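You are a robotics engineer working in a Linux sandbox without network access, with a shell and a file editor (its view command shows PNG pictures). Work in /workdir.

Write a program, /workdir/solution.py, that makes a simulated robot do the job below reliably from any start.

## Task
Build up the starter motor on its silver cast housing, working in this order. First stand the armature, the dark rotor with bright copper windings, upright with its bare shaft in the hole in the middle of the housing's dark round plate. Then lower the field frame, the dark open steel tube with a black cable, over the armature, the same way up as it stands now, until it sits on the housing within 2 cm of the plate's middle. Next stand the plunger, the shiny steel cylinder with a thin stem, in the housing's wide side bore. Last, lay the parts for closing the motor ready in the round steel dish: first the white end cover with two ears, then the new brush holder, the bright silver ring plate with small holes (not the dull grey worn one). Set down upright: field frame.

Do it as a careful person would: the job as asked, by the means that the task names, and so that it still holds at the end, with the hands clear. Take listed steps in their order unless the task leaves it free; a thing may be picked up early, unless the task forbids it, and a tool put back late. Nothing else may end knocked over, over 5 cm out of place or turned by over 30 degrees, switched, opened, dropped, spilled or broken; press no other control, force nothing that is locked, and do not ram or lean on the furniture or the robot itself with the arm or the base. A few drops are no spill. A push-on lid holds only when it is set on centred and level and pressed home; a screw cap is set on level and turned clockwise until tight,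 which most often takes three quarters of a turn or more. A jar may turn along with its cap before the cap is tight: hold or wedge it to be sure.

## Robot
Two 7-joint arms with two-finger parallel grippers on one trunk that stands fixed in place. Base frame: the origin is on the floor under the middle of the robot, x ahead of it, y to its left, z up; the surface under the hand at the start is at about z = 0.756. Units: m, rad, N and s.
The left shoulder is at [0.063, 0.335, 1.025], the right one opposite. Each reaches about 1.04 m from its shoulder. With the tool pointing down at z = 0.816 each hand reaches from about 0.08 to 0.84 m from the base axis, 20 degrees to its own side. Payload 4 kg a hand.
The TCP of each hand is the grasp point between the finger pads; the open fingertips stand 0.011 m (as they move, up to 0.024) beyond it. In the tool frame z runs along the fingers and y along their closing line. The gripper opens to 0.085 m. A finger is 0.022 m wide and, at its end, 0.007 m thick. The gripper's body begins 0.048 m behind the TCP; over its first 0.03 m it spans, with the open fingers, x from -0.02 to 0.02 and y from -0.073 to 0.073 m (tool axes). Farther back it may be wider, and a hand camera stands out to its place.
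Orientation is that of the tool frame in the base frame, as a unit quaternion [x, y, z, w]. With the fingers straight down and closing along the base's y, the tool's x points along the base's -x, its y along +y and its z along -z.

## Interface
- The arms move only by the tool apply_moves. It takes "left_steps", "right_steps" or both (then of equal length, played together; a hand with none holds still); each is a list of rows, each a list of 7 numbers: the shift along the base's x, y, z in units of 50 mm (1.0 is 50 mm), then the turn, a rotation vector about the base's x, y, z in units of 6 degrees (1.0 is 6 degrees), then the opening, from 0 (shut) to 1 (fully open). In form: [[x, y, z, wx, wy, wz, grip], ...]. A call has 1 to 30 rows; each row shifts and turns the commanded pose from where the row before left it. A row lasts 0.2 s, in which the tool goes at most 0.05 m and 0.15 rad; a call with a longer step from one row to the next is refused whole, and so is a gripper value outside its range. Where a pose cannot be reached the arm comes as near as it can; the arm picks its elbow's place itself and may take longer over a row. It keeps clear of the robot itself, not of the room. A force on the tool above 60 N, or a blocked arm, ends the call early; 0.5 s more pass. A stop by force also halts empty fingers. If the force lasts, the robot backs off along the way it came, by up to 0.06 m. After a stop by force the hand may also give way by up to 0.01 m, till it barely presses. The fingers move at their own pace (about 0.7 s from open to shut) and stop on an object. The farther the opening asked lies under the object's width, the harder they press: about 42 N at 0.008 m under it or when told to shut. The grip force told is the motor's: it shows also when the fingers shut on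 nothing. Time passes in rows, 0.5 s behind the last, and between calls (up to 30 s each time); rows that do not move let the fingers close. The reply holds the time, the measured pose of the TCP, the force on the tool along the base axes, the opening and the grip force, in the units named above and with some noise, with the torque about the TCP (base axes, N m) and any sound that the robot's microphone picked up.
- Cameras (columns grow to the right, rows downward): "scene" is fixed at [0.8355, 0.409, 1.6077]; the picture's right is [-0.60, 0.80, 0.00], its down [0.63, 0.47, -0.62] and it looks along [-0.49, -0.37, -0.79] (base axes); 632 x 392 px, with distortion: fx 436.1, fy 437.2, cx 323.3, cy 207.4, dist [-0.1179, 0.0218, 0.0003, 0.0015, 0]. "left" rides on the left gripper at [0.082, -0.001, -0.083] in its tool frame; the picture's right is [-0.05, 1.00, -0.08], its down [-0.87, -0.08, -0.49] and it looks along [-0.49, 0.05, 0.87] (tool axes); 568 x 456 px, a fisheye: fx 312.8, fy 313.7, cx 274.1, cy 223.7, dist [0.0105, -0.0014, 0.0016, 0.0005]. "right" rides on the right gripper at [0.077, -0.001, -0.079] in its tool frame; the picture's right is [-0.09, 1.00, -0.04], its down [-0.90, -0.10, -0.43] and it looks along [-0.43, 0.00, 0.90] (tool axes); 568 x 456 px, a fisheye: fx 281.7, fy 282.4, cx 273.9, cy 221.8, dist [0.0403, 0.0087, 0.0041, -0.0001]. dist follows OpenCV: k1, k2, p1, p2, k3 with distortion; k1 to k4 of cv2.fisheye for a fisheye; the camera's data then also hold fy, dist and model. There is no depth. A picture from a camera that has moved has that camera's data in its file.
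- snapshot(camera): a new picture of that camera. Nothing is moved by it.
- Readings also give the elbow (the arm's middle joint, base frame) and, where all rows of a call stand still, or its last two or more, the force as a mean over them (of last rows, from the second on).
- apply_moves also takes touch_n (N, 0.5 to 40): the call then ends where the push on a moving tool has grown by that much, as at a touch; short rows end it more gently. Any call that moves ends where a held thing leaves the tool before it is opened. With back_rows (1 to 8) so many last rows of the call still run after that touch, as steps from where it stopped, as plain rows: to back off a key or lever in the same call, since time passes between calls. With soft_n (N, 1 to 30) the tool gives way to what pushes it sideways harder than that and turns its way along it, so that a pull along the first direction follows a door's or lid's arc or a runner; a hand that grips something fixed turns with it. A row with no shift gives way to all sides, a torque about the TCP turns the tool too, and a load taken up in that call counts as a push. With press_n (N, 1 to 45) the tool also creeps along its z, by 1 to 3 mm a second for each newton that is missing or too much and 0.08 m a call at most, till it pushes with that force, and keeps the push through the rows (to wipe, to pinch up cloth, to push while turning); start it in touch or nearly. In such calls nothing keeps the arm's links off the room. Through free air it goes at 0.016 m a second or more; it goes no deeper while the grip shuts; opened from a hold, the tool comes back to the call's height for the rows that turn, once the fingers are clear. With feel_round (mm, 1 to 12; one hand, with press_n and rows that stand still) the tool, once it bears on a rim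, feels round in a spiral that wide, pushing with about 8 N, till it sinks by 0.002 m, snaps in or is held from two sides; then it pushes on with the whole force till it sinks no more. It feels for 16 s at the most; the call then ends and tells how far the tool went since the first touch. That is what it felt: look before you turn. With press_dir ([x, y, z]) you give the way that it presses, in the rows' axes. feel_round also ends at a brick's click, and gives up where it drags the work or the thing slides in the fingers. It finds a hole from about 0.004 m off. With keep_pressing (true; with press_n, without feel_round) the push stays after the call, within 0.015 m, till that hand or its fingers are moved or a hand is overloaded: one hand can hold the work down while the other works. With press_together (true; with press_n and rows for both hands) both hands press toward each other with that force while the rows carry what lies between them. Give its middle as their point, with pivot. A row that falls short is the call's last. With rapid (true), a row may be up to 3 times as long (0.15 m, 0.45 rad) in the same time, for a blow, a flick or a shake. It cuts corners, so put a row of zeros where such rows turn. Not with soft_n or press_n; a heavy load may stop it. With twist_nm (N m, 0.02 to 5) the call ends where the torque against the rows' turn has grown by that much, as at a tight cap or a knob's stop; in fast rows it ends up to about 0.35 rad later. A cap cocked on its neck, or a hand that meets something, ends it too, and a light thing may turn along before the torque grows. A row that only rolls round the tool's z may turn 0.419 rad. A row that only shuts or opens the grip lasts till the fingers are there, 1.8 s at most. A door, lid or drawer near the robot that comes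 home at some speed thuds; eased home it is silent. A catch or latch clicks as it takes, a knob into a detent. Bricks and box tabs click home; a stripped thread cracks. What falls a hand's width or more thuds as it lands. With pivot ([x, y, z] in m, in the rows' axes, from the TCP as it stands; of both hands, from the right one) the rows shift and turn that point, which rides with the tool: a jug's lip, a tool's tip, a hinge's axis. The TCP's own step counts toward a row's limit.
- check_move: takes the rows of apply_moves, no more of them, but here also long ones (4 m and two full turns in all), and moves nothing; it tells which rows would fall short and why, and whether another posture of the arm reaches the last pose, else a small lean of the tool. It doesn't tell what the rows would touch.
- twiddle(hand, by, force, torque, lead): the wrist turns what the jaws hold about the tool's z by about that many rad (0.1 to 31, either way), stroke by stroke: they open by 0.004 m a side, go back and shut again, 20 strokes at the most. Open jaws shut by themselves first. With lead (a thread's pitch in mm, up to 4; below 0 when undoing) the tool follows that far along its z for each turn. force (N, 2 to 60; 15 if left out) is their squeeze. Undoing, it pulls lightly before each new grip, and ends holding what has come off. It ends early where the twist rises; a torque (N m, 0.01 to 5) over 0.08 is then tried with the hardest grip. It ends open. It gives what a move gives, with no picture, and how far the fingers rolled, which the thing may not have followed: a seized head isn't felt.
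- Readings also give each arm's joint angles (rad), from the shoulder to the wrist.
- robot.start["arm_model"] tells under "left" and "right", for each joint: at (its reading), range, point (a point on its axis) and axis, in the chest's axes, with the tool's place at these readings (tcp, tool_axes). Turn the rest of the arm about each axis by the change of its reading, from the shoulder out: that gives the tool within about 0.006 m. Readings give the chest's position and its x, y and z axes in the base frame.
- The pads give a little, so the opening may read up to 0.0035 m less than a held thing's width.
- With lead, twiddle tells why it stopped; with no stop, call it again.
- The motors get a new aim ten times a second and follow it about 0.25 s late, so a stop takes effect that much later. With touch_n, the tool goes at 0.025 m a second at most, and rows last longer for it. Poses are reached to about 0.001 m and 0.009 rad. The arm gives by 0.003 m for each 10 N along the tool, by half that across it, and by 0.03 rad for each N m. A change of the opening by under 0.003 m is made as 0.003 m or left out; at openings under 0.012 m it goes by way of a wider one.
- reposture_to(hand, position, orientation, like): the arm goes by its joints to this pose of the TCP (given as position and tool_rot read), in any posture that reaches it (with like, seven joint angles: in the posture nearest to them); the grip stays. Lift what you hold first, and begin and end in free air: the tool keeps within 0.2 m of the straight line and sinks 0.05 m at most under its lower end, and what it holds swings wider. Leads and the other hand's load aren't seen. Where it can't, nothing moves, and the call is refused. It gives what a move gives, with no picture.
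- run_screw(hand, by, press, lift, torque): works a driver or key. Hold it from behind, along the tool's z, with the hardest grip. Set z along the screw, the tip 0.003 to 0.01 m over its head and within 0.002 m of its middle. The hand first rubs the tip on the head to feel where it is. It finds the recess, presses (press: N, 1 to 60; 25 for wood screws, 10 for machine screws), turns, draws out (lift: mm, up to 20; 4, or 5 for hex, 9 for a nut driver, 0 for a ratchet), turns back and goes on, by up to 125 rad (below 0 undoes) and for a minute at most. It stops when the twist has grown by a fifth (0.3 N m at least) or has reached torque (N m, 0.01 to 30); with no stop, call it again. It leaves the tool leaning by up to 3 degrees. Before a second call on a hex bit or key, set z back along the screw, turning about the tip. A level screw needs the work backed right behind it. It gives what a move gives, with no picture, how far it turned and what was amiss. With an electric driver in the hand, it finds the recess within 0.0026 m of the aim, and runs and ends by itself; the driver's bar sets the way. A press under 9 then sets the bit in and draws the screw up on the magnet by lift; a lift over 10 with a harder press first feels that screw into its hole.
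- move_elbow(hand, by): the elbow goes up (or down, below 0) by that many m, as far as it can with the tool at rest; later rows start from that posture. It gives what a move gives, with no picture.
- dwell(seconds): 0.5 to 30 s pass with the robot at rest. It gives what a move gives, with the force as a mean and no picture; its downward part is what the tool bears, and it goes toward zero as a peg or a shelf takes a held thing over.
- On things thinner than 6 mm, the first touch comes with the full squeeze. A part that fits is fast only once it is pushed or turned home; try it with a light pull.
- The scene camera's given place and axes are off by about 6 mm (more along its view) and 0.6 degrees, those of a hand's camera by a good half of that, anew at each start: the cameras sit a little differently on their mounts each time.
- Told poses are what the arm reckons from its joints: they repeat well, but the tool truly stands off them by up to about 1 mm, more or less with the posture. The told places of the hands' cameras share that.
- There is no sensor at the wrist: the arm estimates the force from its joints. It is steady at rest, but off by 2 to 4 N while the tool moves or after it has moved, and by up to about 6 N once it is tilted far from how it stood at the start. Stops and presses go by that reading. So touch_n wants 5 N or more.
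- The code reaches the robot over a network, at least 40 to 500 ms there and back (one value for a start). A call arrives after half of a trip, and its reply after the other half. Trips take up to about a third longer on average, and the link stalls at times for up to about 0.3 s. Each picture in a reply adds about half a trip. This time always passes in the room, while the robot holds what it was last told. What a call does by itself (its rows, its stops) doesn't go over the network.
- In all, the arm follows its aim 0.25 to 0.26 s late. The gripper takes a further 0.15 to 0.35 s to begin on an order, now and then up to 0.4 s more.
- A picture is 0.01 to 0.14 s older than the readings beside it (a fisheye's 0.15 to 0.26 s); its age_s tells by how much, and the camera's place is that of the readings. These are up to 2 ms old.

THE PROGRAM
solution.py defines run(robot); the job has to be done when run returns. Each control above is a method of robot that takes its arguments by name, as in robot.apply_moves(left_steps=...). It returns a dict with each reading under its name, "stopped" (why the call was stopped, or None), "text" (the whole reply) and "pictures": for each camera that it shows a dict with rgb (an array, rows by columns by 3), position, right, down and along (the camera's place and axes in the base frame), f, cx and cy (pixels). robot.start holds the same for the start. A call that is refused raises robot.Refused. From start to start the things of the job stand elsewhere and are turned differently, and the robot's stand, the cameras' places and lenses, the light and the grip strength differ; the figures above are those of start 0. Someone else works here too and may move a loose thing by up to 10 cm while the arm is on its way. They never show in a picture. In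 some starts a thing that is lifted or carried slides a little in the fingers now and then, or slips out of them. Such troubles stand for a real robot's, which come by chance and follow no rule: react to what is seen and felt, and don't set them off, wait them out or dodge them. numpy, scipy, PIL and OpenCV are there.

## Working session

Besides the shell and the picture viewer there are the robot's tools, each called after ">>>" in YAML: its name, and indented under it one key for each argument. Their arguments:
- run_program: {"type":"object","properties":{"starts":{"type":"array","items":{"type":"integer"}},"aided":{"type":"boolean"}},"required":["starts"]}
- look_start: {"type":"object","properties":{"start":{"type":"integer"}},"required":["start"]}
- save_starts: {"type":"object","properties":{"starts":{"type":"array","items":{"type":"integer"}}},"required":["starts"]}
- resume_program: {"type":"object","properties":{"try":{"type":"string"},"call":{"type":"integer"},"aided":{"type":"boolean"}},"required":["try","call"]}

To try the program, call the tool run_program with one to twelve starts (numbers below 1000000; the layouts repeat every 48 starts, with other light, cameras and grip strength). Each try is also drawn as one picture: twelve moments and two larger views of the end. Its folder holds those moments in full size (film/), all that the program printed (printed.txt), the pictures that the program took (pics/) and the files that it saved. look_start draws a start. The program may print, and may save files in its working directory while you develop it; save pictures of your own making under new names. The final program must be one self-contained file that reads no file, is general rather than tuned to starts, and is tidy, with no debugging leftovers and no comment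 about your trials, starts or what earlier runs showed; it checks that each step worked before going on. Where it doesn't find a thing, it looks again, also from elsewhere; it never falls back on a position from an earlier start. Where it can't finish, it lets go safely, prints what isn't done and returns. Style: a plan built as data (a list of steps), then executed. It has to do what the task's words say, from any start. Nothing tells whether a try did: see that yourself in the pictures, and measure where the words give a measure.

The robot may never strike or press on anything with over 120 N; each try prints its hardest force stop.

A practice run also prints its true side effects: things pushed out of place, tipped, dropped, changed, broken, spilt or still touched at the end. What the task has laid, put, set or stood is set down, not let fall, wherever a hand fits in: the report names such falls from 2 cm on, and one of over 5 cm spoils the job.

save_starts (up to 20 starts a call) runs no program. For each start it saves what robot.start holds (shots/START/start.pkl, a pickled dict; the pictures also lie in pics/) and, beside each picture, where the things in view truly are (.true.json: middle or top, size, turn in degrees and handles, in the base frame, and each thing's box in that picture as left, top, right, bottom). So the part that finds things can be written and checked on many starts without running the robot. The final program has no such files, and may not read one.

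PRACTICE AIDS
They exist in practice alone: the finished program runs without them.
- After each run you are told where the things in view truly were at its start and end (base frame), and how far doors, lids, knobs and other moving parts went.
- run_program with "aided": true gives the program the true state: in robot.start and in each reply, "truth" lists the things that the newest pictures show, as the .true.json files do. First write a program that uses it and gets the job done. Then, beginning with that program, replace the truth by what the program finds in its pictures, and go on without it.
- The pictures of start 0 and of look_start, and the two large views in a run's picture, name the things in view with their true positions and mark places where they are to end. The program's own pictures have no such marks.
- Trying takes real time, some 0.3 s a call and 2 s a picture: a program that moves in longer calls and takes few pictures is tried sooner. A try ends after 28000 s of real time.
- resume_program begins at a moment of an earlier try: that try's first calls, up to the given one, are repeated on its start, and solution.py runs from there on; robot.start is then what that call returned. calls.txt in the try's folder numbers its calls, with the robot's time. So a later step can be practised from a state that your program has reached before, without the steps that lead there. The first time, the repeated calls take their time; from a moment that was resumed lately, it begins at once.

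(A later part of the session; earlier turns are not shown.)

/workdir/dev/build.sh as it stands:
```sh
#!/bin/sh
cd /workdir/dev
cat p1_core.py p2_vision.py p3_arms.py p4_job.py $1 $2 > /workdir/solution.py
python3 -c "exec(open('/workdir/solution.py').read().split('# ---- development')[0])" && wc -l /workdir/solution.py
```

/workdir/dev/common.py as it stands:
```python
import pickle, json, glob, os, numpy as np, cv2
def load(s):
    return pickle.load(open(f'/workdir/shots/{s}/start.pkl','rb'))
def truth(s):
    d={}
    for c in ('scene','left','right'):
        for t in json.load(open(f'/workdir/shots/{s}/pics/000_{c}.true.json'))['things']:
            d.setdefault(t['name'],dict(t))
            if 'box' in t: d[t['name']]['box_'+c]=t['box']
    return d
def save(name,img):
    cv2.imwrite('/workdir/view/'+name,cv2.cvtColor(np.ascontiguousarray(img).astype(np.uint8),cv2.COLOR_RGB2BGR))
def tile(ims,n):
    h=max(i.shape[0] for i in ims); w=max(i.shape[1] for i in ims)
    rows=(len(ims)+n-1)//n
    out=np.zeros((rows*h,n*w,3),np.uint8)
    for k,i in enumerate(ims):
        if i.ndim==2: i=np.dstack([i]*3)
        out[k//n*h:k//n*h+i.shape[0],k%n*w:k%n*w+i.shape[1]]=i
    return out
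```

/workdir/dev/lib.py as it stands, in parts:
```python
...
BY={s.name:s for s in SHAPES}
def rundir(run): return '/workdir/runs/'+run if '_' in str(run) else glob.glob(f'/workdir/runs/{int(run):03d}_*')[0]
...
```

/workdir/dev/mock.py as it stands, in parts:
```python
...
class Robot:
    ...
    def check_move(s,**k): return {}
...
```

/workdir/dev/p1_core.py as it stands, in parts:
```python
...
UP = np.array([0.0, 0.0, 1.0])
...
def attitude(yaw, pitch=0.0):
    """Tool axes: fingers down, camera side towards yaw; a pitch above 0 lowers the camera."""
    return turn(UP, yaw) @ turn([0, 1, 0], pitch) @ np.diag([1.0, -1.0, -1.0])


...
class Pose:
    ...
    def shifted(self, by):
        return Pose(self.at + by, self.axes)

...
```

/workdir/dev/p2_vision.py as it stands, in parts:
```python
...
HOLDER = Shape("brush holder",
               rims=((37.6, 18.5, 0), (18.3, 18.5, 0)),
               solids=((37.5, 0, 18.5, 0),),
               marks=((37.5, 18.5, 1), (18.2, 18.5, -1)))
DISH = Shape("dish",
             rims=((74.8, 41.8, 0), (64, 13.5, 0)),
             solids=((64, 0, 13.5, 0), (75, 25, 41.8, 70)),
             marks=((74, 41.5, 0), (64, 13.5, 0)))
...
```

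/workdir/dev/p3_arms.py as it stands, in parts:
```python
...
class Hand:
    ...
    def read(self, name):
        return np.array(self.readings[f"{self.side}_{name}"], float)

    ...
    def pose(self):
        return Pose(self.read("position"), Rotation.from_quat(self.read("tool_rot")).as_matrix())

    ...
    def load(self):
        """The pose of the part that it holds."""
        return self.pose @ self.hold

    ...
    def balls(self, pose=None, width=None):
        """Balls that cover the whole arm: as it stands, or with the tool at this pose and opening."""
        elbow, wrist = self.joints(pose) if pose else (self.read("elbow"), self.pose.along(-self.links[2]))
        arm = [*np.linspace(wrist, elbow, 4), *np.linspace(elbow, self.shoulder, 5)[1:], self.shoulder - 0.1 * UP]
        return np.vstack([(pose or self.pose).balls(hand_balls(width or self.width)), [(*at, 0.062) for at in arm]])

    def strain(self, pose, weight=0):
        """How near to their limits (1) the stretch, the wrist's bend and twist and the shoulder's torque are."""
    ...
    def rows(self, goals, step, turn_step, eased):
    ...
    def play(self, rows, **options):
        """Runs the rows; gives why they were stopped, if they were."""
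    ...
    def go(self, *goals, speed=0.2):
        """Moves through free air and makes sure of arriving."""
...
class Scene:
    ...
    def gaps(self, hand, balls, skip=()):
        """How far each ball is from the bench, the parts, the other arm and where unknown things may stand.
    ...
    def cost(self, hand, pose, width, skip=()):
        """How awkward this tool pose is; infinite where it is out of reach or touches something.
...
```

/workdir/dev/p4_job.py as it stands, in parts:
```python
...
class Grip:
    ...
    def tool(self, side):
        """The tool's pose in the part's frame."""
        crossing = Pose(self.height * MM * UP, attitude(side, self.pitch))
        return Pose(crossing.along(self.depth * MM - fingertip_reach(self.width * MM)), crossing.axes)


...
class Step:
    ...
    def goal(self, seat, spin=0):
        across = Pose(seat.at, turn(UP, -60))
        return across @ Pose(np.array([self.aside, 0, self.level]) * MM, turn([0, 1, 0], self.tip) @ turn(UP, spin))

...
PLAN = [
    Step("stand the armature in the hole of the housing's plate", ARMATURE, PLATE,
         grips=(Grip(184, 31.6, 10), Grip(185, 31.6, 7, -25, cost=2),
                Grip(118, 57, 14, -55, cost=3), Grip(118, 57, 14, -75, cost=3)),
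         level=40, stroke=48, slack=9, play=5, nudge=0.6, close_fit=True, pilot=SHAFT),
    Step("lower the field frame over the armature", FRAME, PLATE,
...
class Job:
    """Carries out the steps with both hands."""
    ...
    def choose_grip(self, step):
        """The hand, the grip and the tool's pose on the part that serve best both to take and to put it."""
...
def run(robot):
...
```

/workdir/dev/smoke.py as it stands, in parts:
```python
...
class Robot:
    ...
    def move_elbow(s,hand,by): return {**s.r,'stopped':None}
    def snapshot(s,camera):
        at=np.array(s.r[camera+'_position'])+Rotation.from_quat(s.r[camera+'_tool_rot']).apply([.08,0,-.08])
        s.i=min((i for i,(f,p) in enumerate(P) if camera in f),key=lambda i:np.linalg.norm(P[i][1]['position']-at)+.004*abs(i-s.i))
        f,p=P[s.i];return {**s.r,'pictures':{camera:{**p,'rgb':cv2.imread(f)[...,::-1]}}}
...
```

View /workdir/view/a.png

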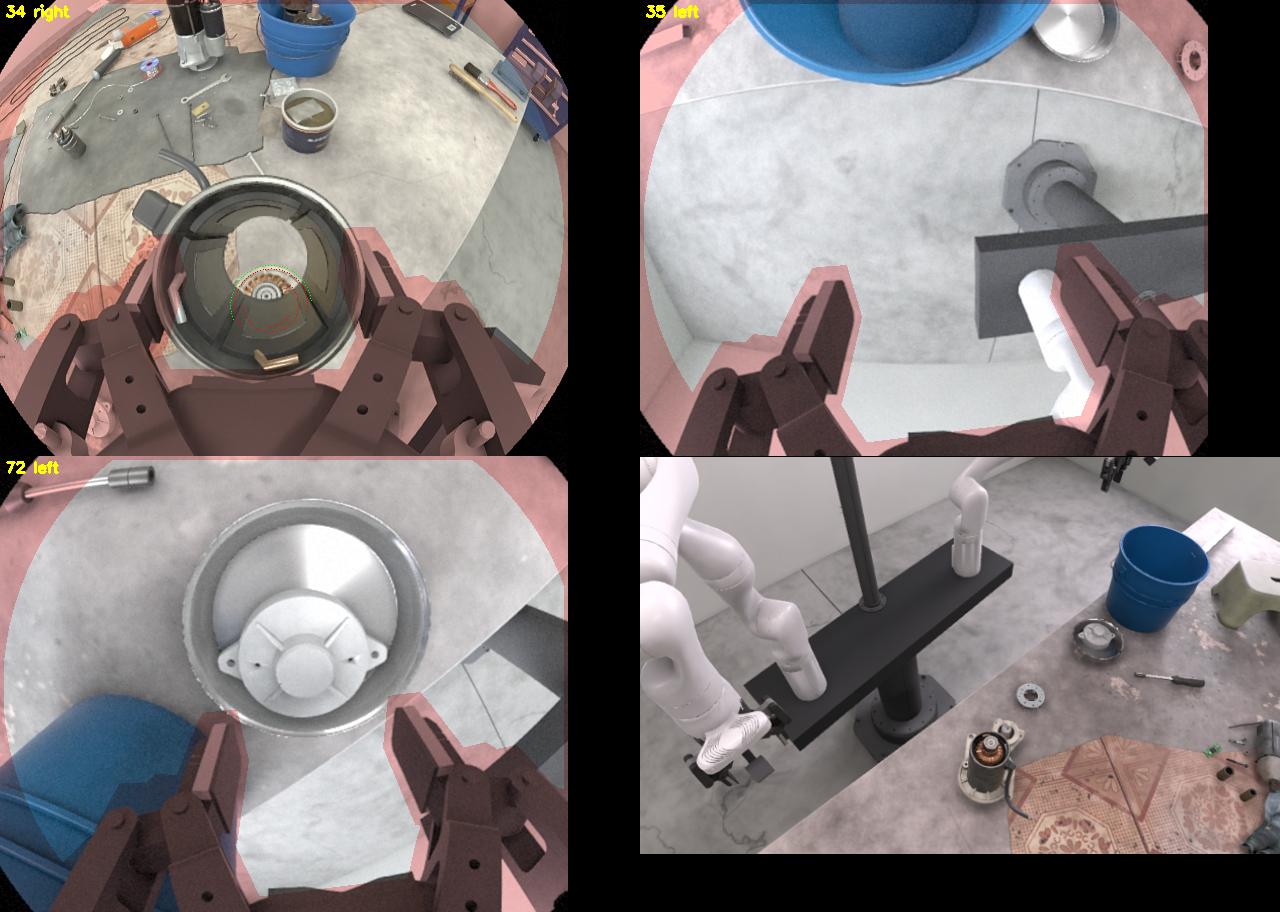

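```bash
cd /workdir/dev && cat >> mock.py <<'E'
def restore(run,n):
    s=int(run.split('start')[1]);S=pickle.load(open(f'{rundir(run)}/state{n}.pkl','rb'))
    job=Job(Robot(load(s%48)));job.hands[0].robot.hands=job.hands;sc=job.scene
    sc.bench,sc.free,sc.places=S['bench'],S['free'],{BY[k]:Pose(*p) for k,p in S['places'].items()}
    for h in job.hands: h.look=lambda:None;h.go(h.home)
    return job
E
cat > t16.py <<'E'
from mock import *
job=restore('016_start21',4);sc=job.scene;st=PLAN[4];h=job.hands[0]
try: print(job.choose_grip(st))
except Trouble as e: print(e)
g=st.grips[0];tool=g.tool(0)
print([round(sc.cost(h,sc.places[HOLDER]@g.tool(s),g.opening,(HOLDER,)),1) for s in g.sides])
for spin in st.spins:
    p=st.goal(sc.places[DISH],spin)@tool;B=h.balls(p,g.opening);G=sc.gaps(h,B,(HOLDER,DISH));print(spin,h.strain(p)*100,G.argmin(),round(G.min()*1000,1),end=' | ')
E
python3 t16.py
```

```text
(<lib.Hand object at 0x7f7bf07d7a10>, Grip(height=17, width=75, depth=13, pitch=0, sides=(0, 15, 30, 45, 60, 75, 90, 105, 120, 135, 150, 165, 180, 195, 210, 225, 240, 255, 270, 285, 300, 315, 330, 345), cost=0), Pose(at=array([0., 0., 0.]), axes=array([[ 0.9, -0.5,  0. ],
       [-0.5, -0.9,  0. ],
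       [ 0. ,  0. , -1. ]])))
[np.float64(0.2), np.float64(0.2), np.float64(0.3), np.float64(0.3), np.float64(0.3), np.float64(0.4), np.float64(0.6), np.float64(0.9), np.float64(1.5), inf, inf, np.float64(2.4), np.float64(1.3), np.float64(0.8), np.float64(0.5), np.float64(0.4), np.float64(0.3), np.float64(0.3), np.float64(0.3), np.float64(0.2), np.float64(0.2), np.float64(0.2), np.float64(0.2), np.float64(0.2)]
0 [63.4 74.6 34.8 64.6] 2 21.9 | 15 [63.4 74.6 25.8 64.6] 3 20.5 | 30 [63.4 74.6 16.7 64.6] 1 20.6 | 45 [63.4 74.6  7.6 64.6] 3 18.0 | 60 [63.4 74.6  1.5 64.6] 3 14.8 | 75 [63.4 74.6 10.6 64.6] 1 14.9 | 90 [63.4 74.6 19.7 64.6] 3 15.6 | 105 [63.4 74.6 28.8 64.6] 3 14.5 | 120 [63.4 74.6 37.9 64.6] 1 14.4 | 135 [63.4 74.6 47.  64.6] 1 17.4 | 150 [63.4 74.6 56.1 64.6] 3 19.6 | 165 [63.4 74.6 65.2 64.6] 1 19.5 | 180 [63.4 74.6 74.2 64.6] 1 21.9 | 195 [63.4 74.6 83.3 64.6] 0 20.5 | 210 [63.4 74.6 92.4 64.6] 2 20.6 | 225 [ 63.4  74.6 101.5  64.6] 0 18.0 | 240 [ 63.4  74.6 107.6  64.6] 0 14.8 | 255 [63.4 74.6 98.5 64.6] 2 14.9 | 270 [63.4 74.6 89.4 64.6] 0 15.6 | 285 [63.4 74.6 80.3 64.6] 0 14.5 | 300 [63.4 74.6 71.2 64.6] 2 14.4 | 315 [63.4 74.6 62.1 64.6] 2 17.4 | 330 [63.4 74.6 53.  64.6] 0 19.6 | 345 [63.4 74.6 43.9 64.6] 2 19.5 | 
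```

```bash
cd /workdir/dev && awk '$1>=523' ../runs/016_start21/log.txt | sed 's/  */ /g; s/\[ /[/g' | cut -c1-150 | head -12; grep -c NOREACH ../runs/016_start*/log.txt ../runs/014_start*/log.txt; sed -n '366,372p' ../runs/016_start21/calls.txt; grep " l [0-9]* " ../runs/016_start21/log.txt | awk '$1>100 && $1<330' | sed 's/  */ /g; s/\[ /[/g; s/F.*w85..//' | cut -c1-150; cat > x_q.py <<'E'

def run(robot):
    import pickle
    robot.start['arm_model'] = M = pickle.load(open('/workdir/shots/21/start.pkl','rb'))['arm_model']
    robot.start['pictures'] = {s: robot.snapshot(camera=s)['pictures'][s] for s in ('left','right')}
    job = Job(robot); h = job.hands[0]
    np.set_printoptions(precision=0, suppress=True, linewidth=200)
    print(np.degrees(M['left']['range']).ravel())
    def show():
        print(np.degrees(h.read('joint angles')), h.read('elbow')*1000, np.degrees(h.other.read('joint angles')))
        print(robot.check_move(left_steps=h.rows([Pose(np.array([.539,.043,1.1]),attitude(-30)), Pose(np.array([.539,.043,.85]),attitude(-30))], .04, 12, False)))
    show()
    h.readings.update(robot.move_elbow(hand='left', by=0.2)); show()
    h.readings.update(robot.reposture_to(hand='left', position=h.home.at.tolist(), orientation=Rotation.from_matrix(h.home.axes).as_quat().tolist(), like=[-0.54,0.1,0,1.4,0,1.6,1.0])); print(h.readings['t']); show()
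E
./build.sh x_q.py
```

```text
 523.2 l 9 [565.8 333.7 887.2] z[-0.7 0.3 -57.3] x-45 F [-1.9 0.5 -2. ] w63.9 e31/42 
 523.2 look 72 left
 523.2 settle end cover [564.9 333.9 773.9] z[0.4 0.3 57.3] x45 [0.86, 0.86, 0.85, 0.85, 0.85, 0.85] 1.1s
 523.2 TRUTH end cover [0.565, 0.334, 0.794] -137.0 0 [0.775, 0.813]
 523.2 ERROR end cover 0.14
 523.2 STEP 4 brush holder call 368
 528.2 l 15 [394.1 533.6 1135.2] z[-0.1 0.2 -57.3] x-0 F [0. 1.4 -1.2] w63.9 e28/56 
 528.2 NOREACH left [592.3 287.8 812.3] z[-15.2 26.3 -48.6] x-60 [63.4 74.6 34.8 64.6]
 528.2 NOREACH left [592.3 287.8 812.3] z[-15.2 26.3 -48.6] x-60 [63.4 74.6 34.8 64.6]
 528.2 NOREACH left [592.3 287.8 812.3] z[-15.2 26.3 -48.6] x-60 [63.4 74.6 34.8 64.6]
 528.2 NOREACH left [592.3 287.8 812.3] z[-15.2 26.3 -48.6] x-60 [63.4 74.6 34.8 64.6]
 528.2 NOREACH left [592.3 287.8 812.3] z[-15.2 26.3 -48.6] x-60 [63.4 74.6 34.8 64.6]
../runs/016_start2/log.txt:1
../runs/016_start21/log.txt:217
../runs/014_start2/log.txt:0
../runs/014_start21/log.txt:0
366 520.8 s apply_moves
367 523.2 s apply_moves
368 523.3 s snapshot
369 524.6 s check_move
370 528.2 s apply_moves
371 529.3 s check_move
372 529.5 s check_move
 103.0 l 23 [589.1 -92. 954.6] z[0.2 -53.9 -19.5] x-89  e4/53 
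 107.3 l 5 [589.5 -94.1 941.4] z[0.2 -53.9 -19.5] x-89  e4/52 
 116.6 l 17 [483.8 -166.2 941.9] z[46.4 -27.1 -19.8] x-32  e17/54 
 133.3 l 5 [485.6 -165.6 939. ] z[46.6 -27. -19.5] x-29  e17/53 
 137.8 l 17 [591.5 -93.5 938.5] z[-0. -53.9 -19.5] x-91  e30/33 
 149.5 l 5 [590.4 -92.2 938.6] z[-0. -53.9 -19.5] x-91  e30/34 
 154.0 l 17 [485. -164. 938.8] z[46.5 -26.8 -19.9] x-29  e16/54 
 170.5 l 5 [484.9 -165.5 938.7] z[46.7 -26.7 -19.7] x-30  e16/54 
 175.0 l 17 [590. -93. 939.] z[-0.1 -53.9 -19.4] x-90  e31/32 
 195.6 l 5 [589.6 -94. 938.9] z[-0. -53.9 -19.4] x-90  e31/32 
 200.0 l 17 [483.8 -165.8 937.2] z[46.6 -26.7 -19.9] x-30  e13/55 
 220.3 l 22 [393.7 534.1 1134.5] z[0.1 -0. -57.3] x-0  e25/59 
 229.5 l 23 [526.9 -113.8 952.6] z[26.7 -46.7 -19.7] x-59  e41/32 
 241.5 l 11 [588.9 -94.2 942.1] z[0.2 -53.9 -19.5] x-90  e21/43 
 246.0 l 17 [484.5 -165.7 941.7] z[46.7 -26.7 -19.8] x-30  e30/44 
 269.5 l 22 [394.3 534.7 1134.4] z[-0.2 -0.1 -57.3] x0  e28/56 
 308.9 l 19 [614.4 49. 1100.5] z[-0. -19.3 -53.9] x90  e12/54 
 311.1 l 5 [615. 48.4 1101.3] z[-0. -19.3 -53.9] x90  e12/54 
 313.3 l 5 [614.9 48.7 1101.1] z[-0.2 -19.9 -53.7] x90  e12/54 
 316.9 l 10 [446.7 131.3 1100.5] z[9.8 -16.7 -53.9] x120  e18/64 
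 320.0 l 9 [584.4 159.4 1101.1] z[0. -20. -53.7] x90  e19/54 
 322.4 l 5 [584.9 160.2 1101.9] z[-0. -19.5 -53.9] x90  e19/54 
 326.9 l 17 [393.6 534.3 1134.2] z[-0.1 -0.1 -57.3] x0  e31/54 
1276 /workdir/solution.py
```

>>> resume_program:
  try: "016_start21"
  call: 370

```text
start 21: the program ran to its end; ended at 526 s after 7 calls; force stops 0; side effects: field frame tipped; field frame was dropped, not set down; field frame was let fall 11 cm into its place; picture: runs/018_start21/film.png
truly, at the start (base frame, m): armature middle [0.41, -0.451, 0.867], turned -151.0 degrees; housing bearing bore top [0.6, -0.22, 0.801], turned -97.0 degrees; field frame middle [0.64, 0.092, 0.829], turned 174.0 degrees; field frame seat top [0.6, -0.22, 0.843], turned -97.0 degrees; solenoid plunger middle [0.457, -0.3, 0.772], turned -95.0 degrees; end cover middle [0.719, 0.187, 0.78], turned -98.0 degrees; screw dish top [0.577, 0.316, 0.775], turned -159.0 degrees; brush holder middle [0.539, 0.043, 0.771], turned 93.0 degrees; drive housing middle [0.587, -0.172, 0.804], turned -97.0 degrees; number one carbon brush middle [0.538, 0.064, 0.77], slid to -0.0 (shut 0.0, open 0.007); field lead middle [0.593, 0.137, 0.802]; number four carbon brush middle [0.56, 0.044, 0.77], slid to -0.0 (shut 0.0, open 0.007)
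truly, at the end (base frame, m): armature middle [0.6, -0.222, 0.907], turned -116.0 degrees; housing bearing bore top [0.6, -0.221, 0.801], turned -96.0 degrees; field frame middle [0.5, -0.026, 0.795], turned 102.0 degrees; field frame seat top [0.6, -0.221, 0.843], turned -96.0 degrees; solenoid plunger middle [0.496, -0.229, 0.772], turned -90.0 degrees; plunger bore top [0.568, -0.11, 0.779], turned -96.0 degrees; end cover middle [0.719, 0.187, 0.78], turned -98.0 degrees; screw dish top [0.577, 0.316, 0.775], turned -159.0 degrees; brush holder middle [0.531, 0.049, 0.771], turned 90.0 degrees; empty pail handle middle [0.536, 0.591, 0.907], turned to -0.0 degrees (shut 0.0, open 236.0); empty pail middle [0.6, 0.551, 0.878], turned 148.0 degrees
truly, parts that move: number one carbon brush slides from 0 (shut) to 7 (open) mm: -0 at the start, -0 to -0 on the way, -0 at the end; number four carbon brush slides from 0 (shut) to 7 (open) mm: -0 at the start, -0 to -0 on the way, -0 at the end; shift lever turns from 0 (shut) to 25 (open) degrees: -0 at the start, -0 to -0 on the way, -0 at the end; number two carbon brush slides from 0 (shut) to 7 (open) mm: -0 at the start, -0 to -0 on the way, -0 at the end; empty pail handle turns from 0 (shut) to 236 (open) degrees: -0 at the start, -0 to -0 on the way, -0 at the end
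[-175.  175. -126.  126. -175.  175.    2.  145. -175.  175. -117.  117. -175.  175.]
[-160.   45. -152.  127.    9.   54.   88.] [-223.  415. 1325.] [ -64.   49.  -37.   59.  175. -118. -101.]
{'stopped': None, 'text': 'every row is in reach', 'every row is in reach': '', 'pictures': {}}
[-171.   42. -153.  127.   -1.   53.  102.] [-217.  356. 1341.] [ -64.   49.  -37.   59.  175. -118. -101.]
{'stopped': None, 'text': 'every row is in reach', 'every row is in reach': '', 'pictures': {}}
525.4
[-18.  10.  17.  79.  -3.  91.  35.] [ 131.  360. 1439.] [ -64.   49.  -37.   59.  175. -118. -101.]
{'stopped': None, 'text': 'every row is in reach', 'every row is in reach': '', 'pictures': {}}
```

```bash
cd /workdir/dev && cat > t16.py <<'E'
from lib import *
np.set_printoptions(precision=0)
for s in (0,2,3,16,21,30,31,50):
    S=load(s);print(s,*[f"{np.degrees(S[h+'_joint angles'])} {np.array(S[h+'_position'])*1000}" for h in('left','right')])
M=S['arm_model']['left'];np.set_printoptions(precision=2);print(np.array(M['at']),np.array(M['axis']).tolist(),np.array(M['tool_axes']).tolist(),M['tcp'])
E
python3 t16.py; head -c 600 ../runs/018_start21/calls.txt; grep -n "elbow" ../runs/016_start21/calls.txt
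```

```text
0 [ 28.   5.  -5.  80.   0.  96. 147.] [ 349.  141. 1167.] [ 15.   7. -23.  80.   3.  93. 143.] [ 353. -129. 1152.]
2 [  3.  17. -32.  76.   8.  90. 146.] [ 434.  150. 1121.] [-32.  20. -54.  85.  16.  83. 158.] [ 461. -287. 1077.]
3 [ 32.   3.   0.  80.   0.  97. 148.] [ 345.  151. 1171.] [  6.  21. -33.  80.  11.  83. 141.] [ 444. -121. 1075.]
16 [  9.  17. -25.  78.   7.  86. 146.] [ 440.  135. 1098.] [-32.  28. -66.  82.  25.  86. 147.] [ 477. -260. 1072.]
21 [ 43.  12.   5.  73.  -1.  95. 142.] [ 369.   72. 1153.] [-38.  18. -75.  88.  17.  87. 144.] [ 402. -225. 1104.]
30 [-40.  25. -84.  90.  24.  87. 136.] [ 402.  223. 1089.] [ 39.  13.  -1.  69.   0.  98. 140.] [ 371.  -65. 1168.]
31 [ -4.  15. -38.  74.   9.  94. 148.] [ 426.  173. 1146.] [ -8.  18. -45.  82.  12.  85. 144.] [ 430. -164. 1093.]
50 [ 10.  19. -27.  75.   8.  89. 144.] [ 442.  124. 1108.] [-12.  12. -40.  81.   7.  90. 152.] [ 413. -202. 1128.]
[ 0.17  0.33 -0.46  1.3   0.14  1.55  2.52] [[0.0, 0.0, -1.0], [0.174, 0.9848, 0.0], [0.3152, -0.0557, 0.9474], [0.5739, 0.8063, -0.1436], [0.8125, -0.5825, -0.0236], [0.5826, 0.8127, -0.0002], [-0.0002, 0.0, -1.0]] [[-1.0, 0.0002, 0.0002], [0.0002, 1.0, 0.0], [-0.0002, 0.0, -1.0]] [0.4425, 0.1245, 0.0835]
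1 0.1 s check_move
2 6.3 s apply_moves
3 8.8 s apply_moves
4 8.9 s snapshot
5 11.8 s apply_moves
6 11.9 s snapshot
7 15.6 s apply_moves
8 15.8 s snapshot
9 18.1 s apply_moves
10 18.2 s snapshot
11 20.7 s apply_moves
12 20.8 s snapshot
13 23.9 s apply_moves
14 24.0 s snapshot
15 26.9 s apply_moves
16 27.1 s snapshot
17 27.2 s check_move
18 32.3 s apply_moves
19 37.1 s apply_moves
20 37.2 s snapshot
21 39.9 s apply_moves
22 40.0 s snapshot
23 43.8 s apply_moves
24 43.9 s snapshot
25 46.2 s apply_moves
26 46.3 s snapshot
27 48.8 s apply_moves
28 48.9 s snapshot
29 52.0 s apply_moves
30 52.1 s sna171:171 278.9 s move_elbow
```

View /workdir/runs/018_start21/film.png

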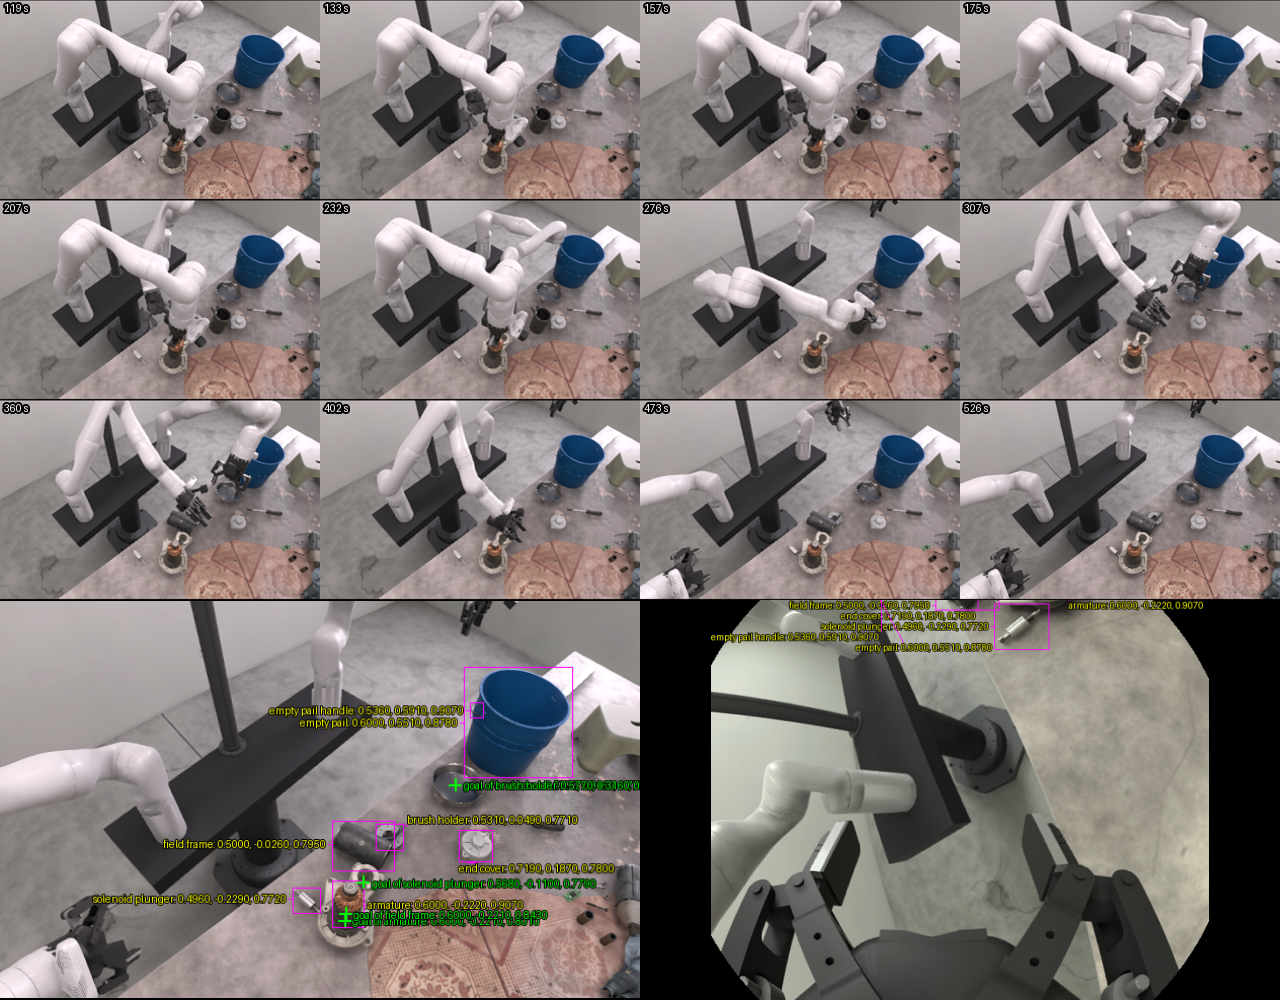

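```bash
cd /workdir/dev && sed -n '176,182p' ../runs/016_start21/calls.txt;  sed -n '176,182p' ../runs/018_start21/calls.txt; grep -A12 "GRIP field" ../runs/016_start2/log.txt | grep -o "w7[0-9.]*" | tr '\n' ' '; cat > x_q.py <<'E'

def run(robot):
    import pickle
    robot.start['arm_model'] = M = pickle.load(open('/workdir/shots/21/start.pkl','rb'))['arm_model']
    robot.start['pictures'] = {s: robot.snapshot(camera=s)['pictures'][s] for s in ('left','right')}
    job = Job(robot); h = job.hands[1]; h.opening = .062
    np.set_printoptions(precision=0, suppress=True, linewidth=200)
    def show(r=None):
        print(f"{h.readings['t']:.1f}", h.pose.at*1000, h.pose.z*57.3, np.degrees(h.read('joint angles')), h.read('wrist_force'), f'{h.width*1000:.1f}', r)
    show(); p = h.pose
    for i in range(1, 7):
        show(h.play(h.rows([p.shifted(.04*i*UP)], .02, 5, False)))
    print([t for t in robot.snapshot(camera='right')['truth'] if t['name']=='field frame'])
E
./build.sh x_q.py
```

```text
176 286.4 s apply_moves
177 288.2 s apply_moves
178 291.6 s apply_moves
179 291.9 s check_move
180 299.3 s apply_moves
181 303.5 s apply_moves
182 303.7 s check_move
176 286.4 s apply_moves
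177 288.2 s apply_moves
178 291.6 s apply_moves
179 291.9 s check_move
180 293.8 s apply_moves
181 299.3 s apply_moves
182 299.5 s check_move
w77.3 w77.3 w77.3 1275 /workdir/solution.py
```

>>> resume_program:
  try: "016_start21"
  call: 178
  aided: true

```text
start 21: the program ran to its end; ended at 300 s after 9 calls; force stops 0; side effects: field frame is still touched; picture: runs/019_start21/film.png
truly, at the start (base frame, m): armature middle [0.41, -0.451, 0.867], turned -151.0 degrees; housing bearing bore top [0.6, -0.22, 0.801], turned -97.0 degrees; field frame middle [0.64, 0.092, 0.829], turned 174.0 degrees; field frame seat top [0.6, -0.22, 0.843], turned -97.0 degrees; solenoid plunger middle [0.457, -0.3, 0.772], turned -95.0 degrees; end cover middle [0.719, 0.187, 0.78], turned -98.0 degrees; screw dish top [0.577, 0.316, 0.775], turned -159.0 degrees; brush holder middle [0.539, 0.043, 0.771], turned 93.0 degrees; drive housing middle [0.587, -0.172, 0.804], turned -97.0 degrees; number one carbon brush middle [0.538, 0.064, 0.77], slid to -0.0 (shut 0.0, open 0.007); field lead middle [0.593, 0.137, 0.802]; number four carbon brush middle [0.56, 0.044, 0.77], slid to -0.0 (shut 0.0, open 0.007)
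truly, at the end (base frame, m): armature middle [0.6, -0.221, 0.907], turned -121.0 degrees; field frame middle [0.639, 0.093, 1.098], turned 173.0 degrees; solenoid plunger middle [0.457, -0.3, 0.772], turned -95.0 degrees; plunger bore top [0.569, -0.109, 0.779], turned -97.0 degrees; end cover middle [0.719, 0.187, 0.78], turned -98.0 degrees; screw dish top [0.577, 0.316, 0.775], turned -159.0 degrees; brush holder middle [0.539, 0.043, 0.771], turned 93.0 degrees; field lead middle [0.594, 0.14, 1.071]; empty pail handle middle [0.536, 0.591, 0.907], turned to -0.0 degrees (shut 0.0, open 236.0); empty pail middle [0.6, 0.551, 0.878], turned 148.0 degrees; number four carbon brush middle [0.56, 0.044, 0.77], slid to -0.0 (shut 0.0, open 0.007); number one carbon brush middle [0.538, 0.064, 0.77], slid to -0.0 (shut 0.0, open 0.007); number three carbon brush middle [0.54, 0.022, 0.77], slid to -0.0 (shut 0.0, open 0.007); steel parts dish middle [0.577, 0.316, 0.782], turned -159.0 degrees; drive housing middle [0.587, -0.172, 0.804], turned -97.0 degrees
truly, parts that move: number one carbon brush slides from 0 (shut) to 7 (open) mm: -0 at the start, -0 to -0 on the way, -0 at the end; number four carbon brush slides from 0 (shut) to 7 (open) mm: -0 at the start, -0 to -0 on the way, -0 at the end; shift lever turns from 0 (shut) to 25 (open) degrees: -0 at the start, -0 to -0 on the way, -0 at the end; number two carbon brush slides from 0 (shut) to 7 (open) mm: -0 at the start, -0 to -0 on the way, -0 at the end; empty pail handle turns from 0 (shut) to 236 (open) degrees: -0 at the start, -0 to -0 on the way, -0 at the end; number three carbon brush slides from 0 (shut) to 7 (open) mm: -0 at the start, -0 to -0 on the way, -0 at the end
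291.6 [648.  88. 899.] [  4.  42. -39.] [ -8.  71. -68.  69.  28.  40.  51.] [ -2.   0. -20.] 78.9 None
293.2 [648.  87. 940.] [  4.  42. -39.] [ -8.  68. -69.  67.  26.  44.  50.] [ -1.  -0. -20.] 78.9 None
294.4 [647.  88. 978.] [  4.  42. -39.] [ -7.  65. -70.  64.  25.  48.  49.] [  0.   0. -18.] 78.9 None
295.6 [ 647.   88. 1020.] [  3.  42. -39.] [ -6.  62. -71.  60.  23.  53.  48.] [  1.   1. -19.] 78.9 None
296.6 [ 648.   88. 1059.] [  4.  42. -39.] [ -5.  59. -71.  56.  22.  57.  47.] [  0.   1. -19.] 78.9 None
298.0 [ 649.   88. 1099.] [  3.  42. -39.] [ -3.  58. -74.  50.  23.  63.  46.] [ -1.  -0. -19.] 78.9 None
299.9 [ 647.   87. 1139.] [  3.  42. -39.] [ -1.  56. -74.  44.  22.  69.  45.] [  0.   0. -18.] 78.9 None
[{'name': 'field frame', 'centre': [0.639, 0.093, 1.098], 'size': [0.095, 0.077, 0.135], 'yaw': 173.0, 'tilt': 0, 'foot_top_z': [1.03, 1.165]}]
```

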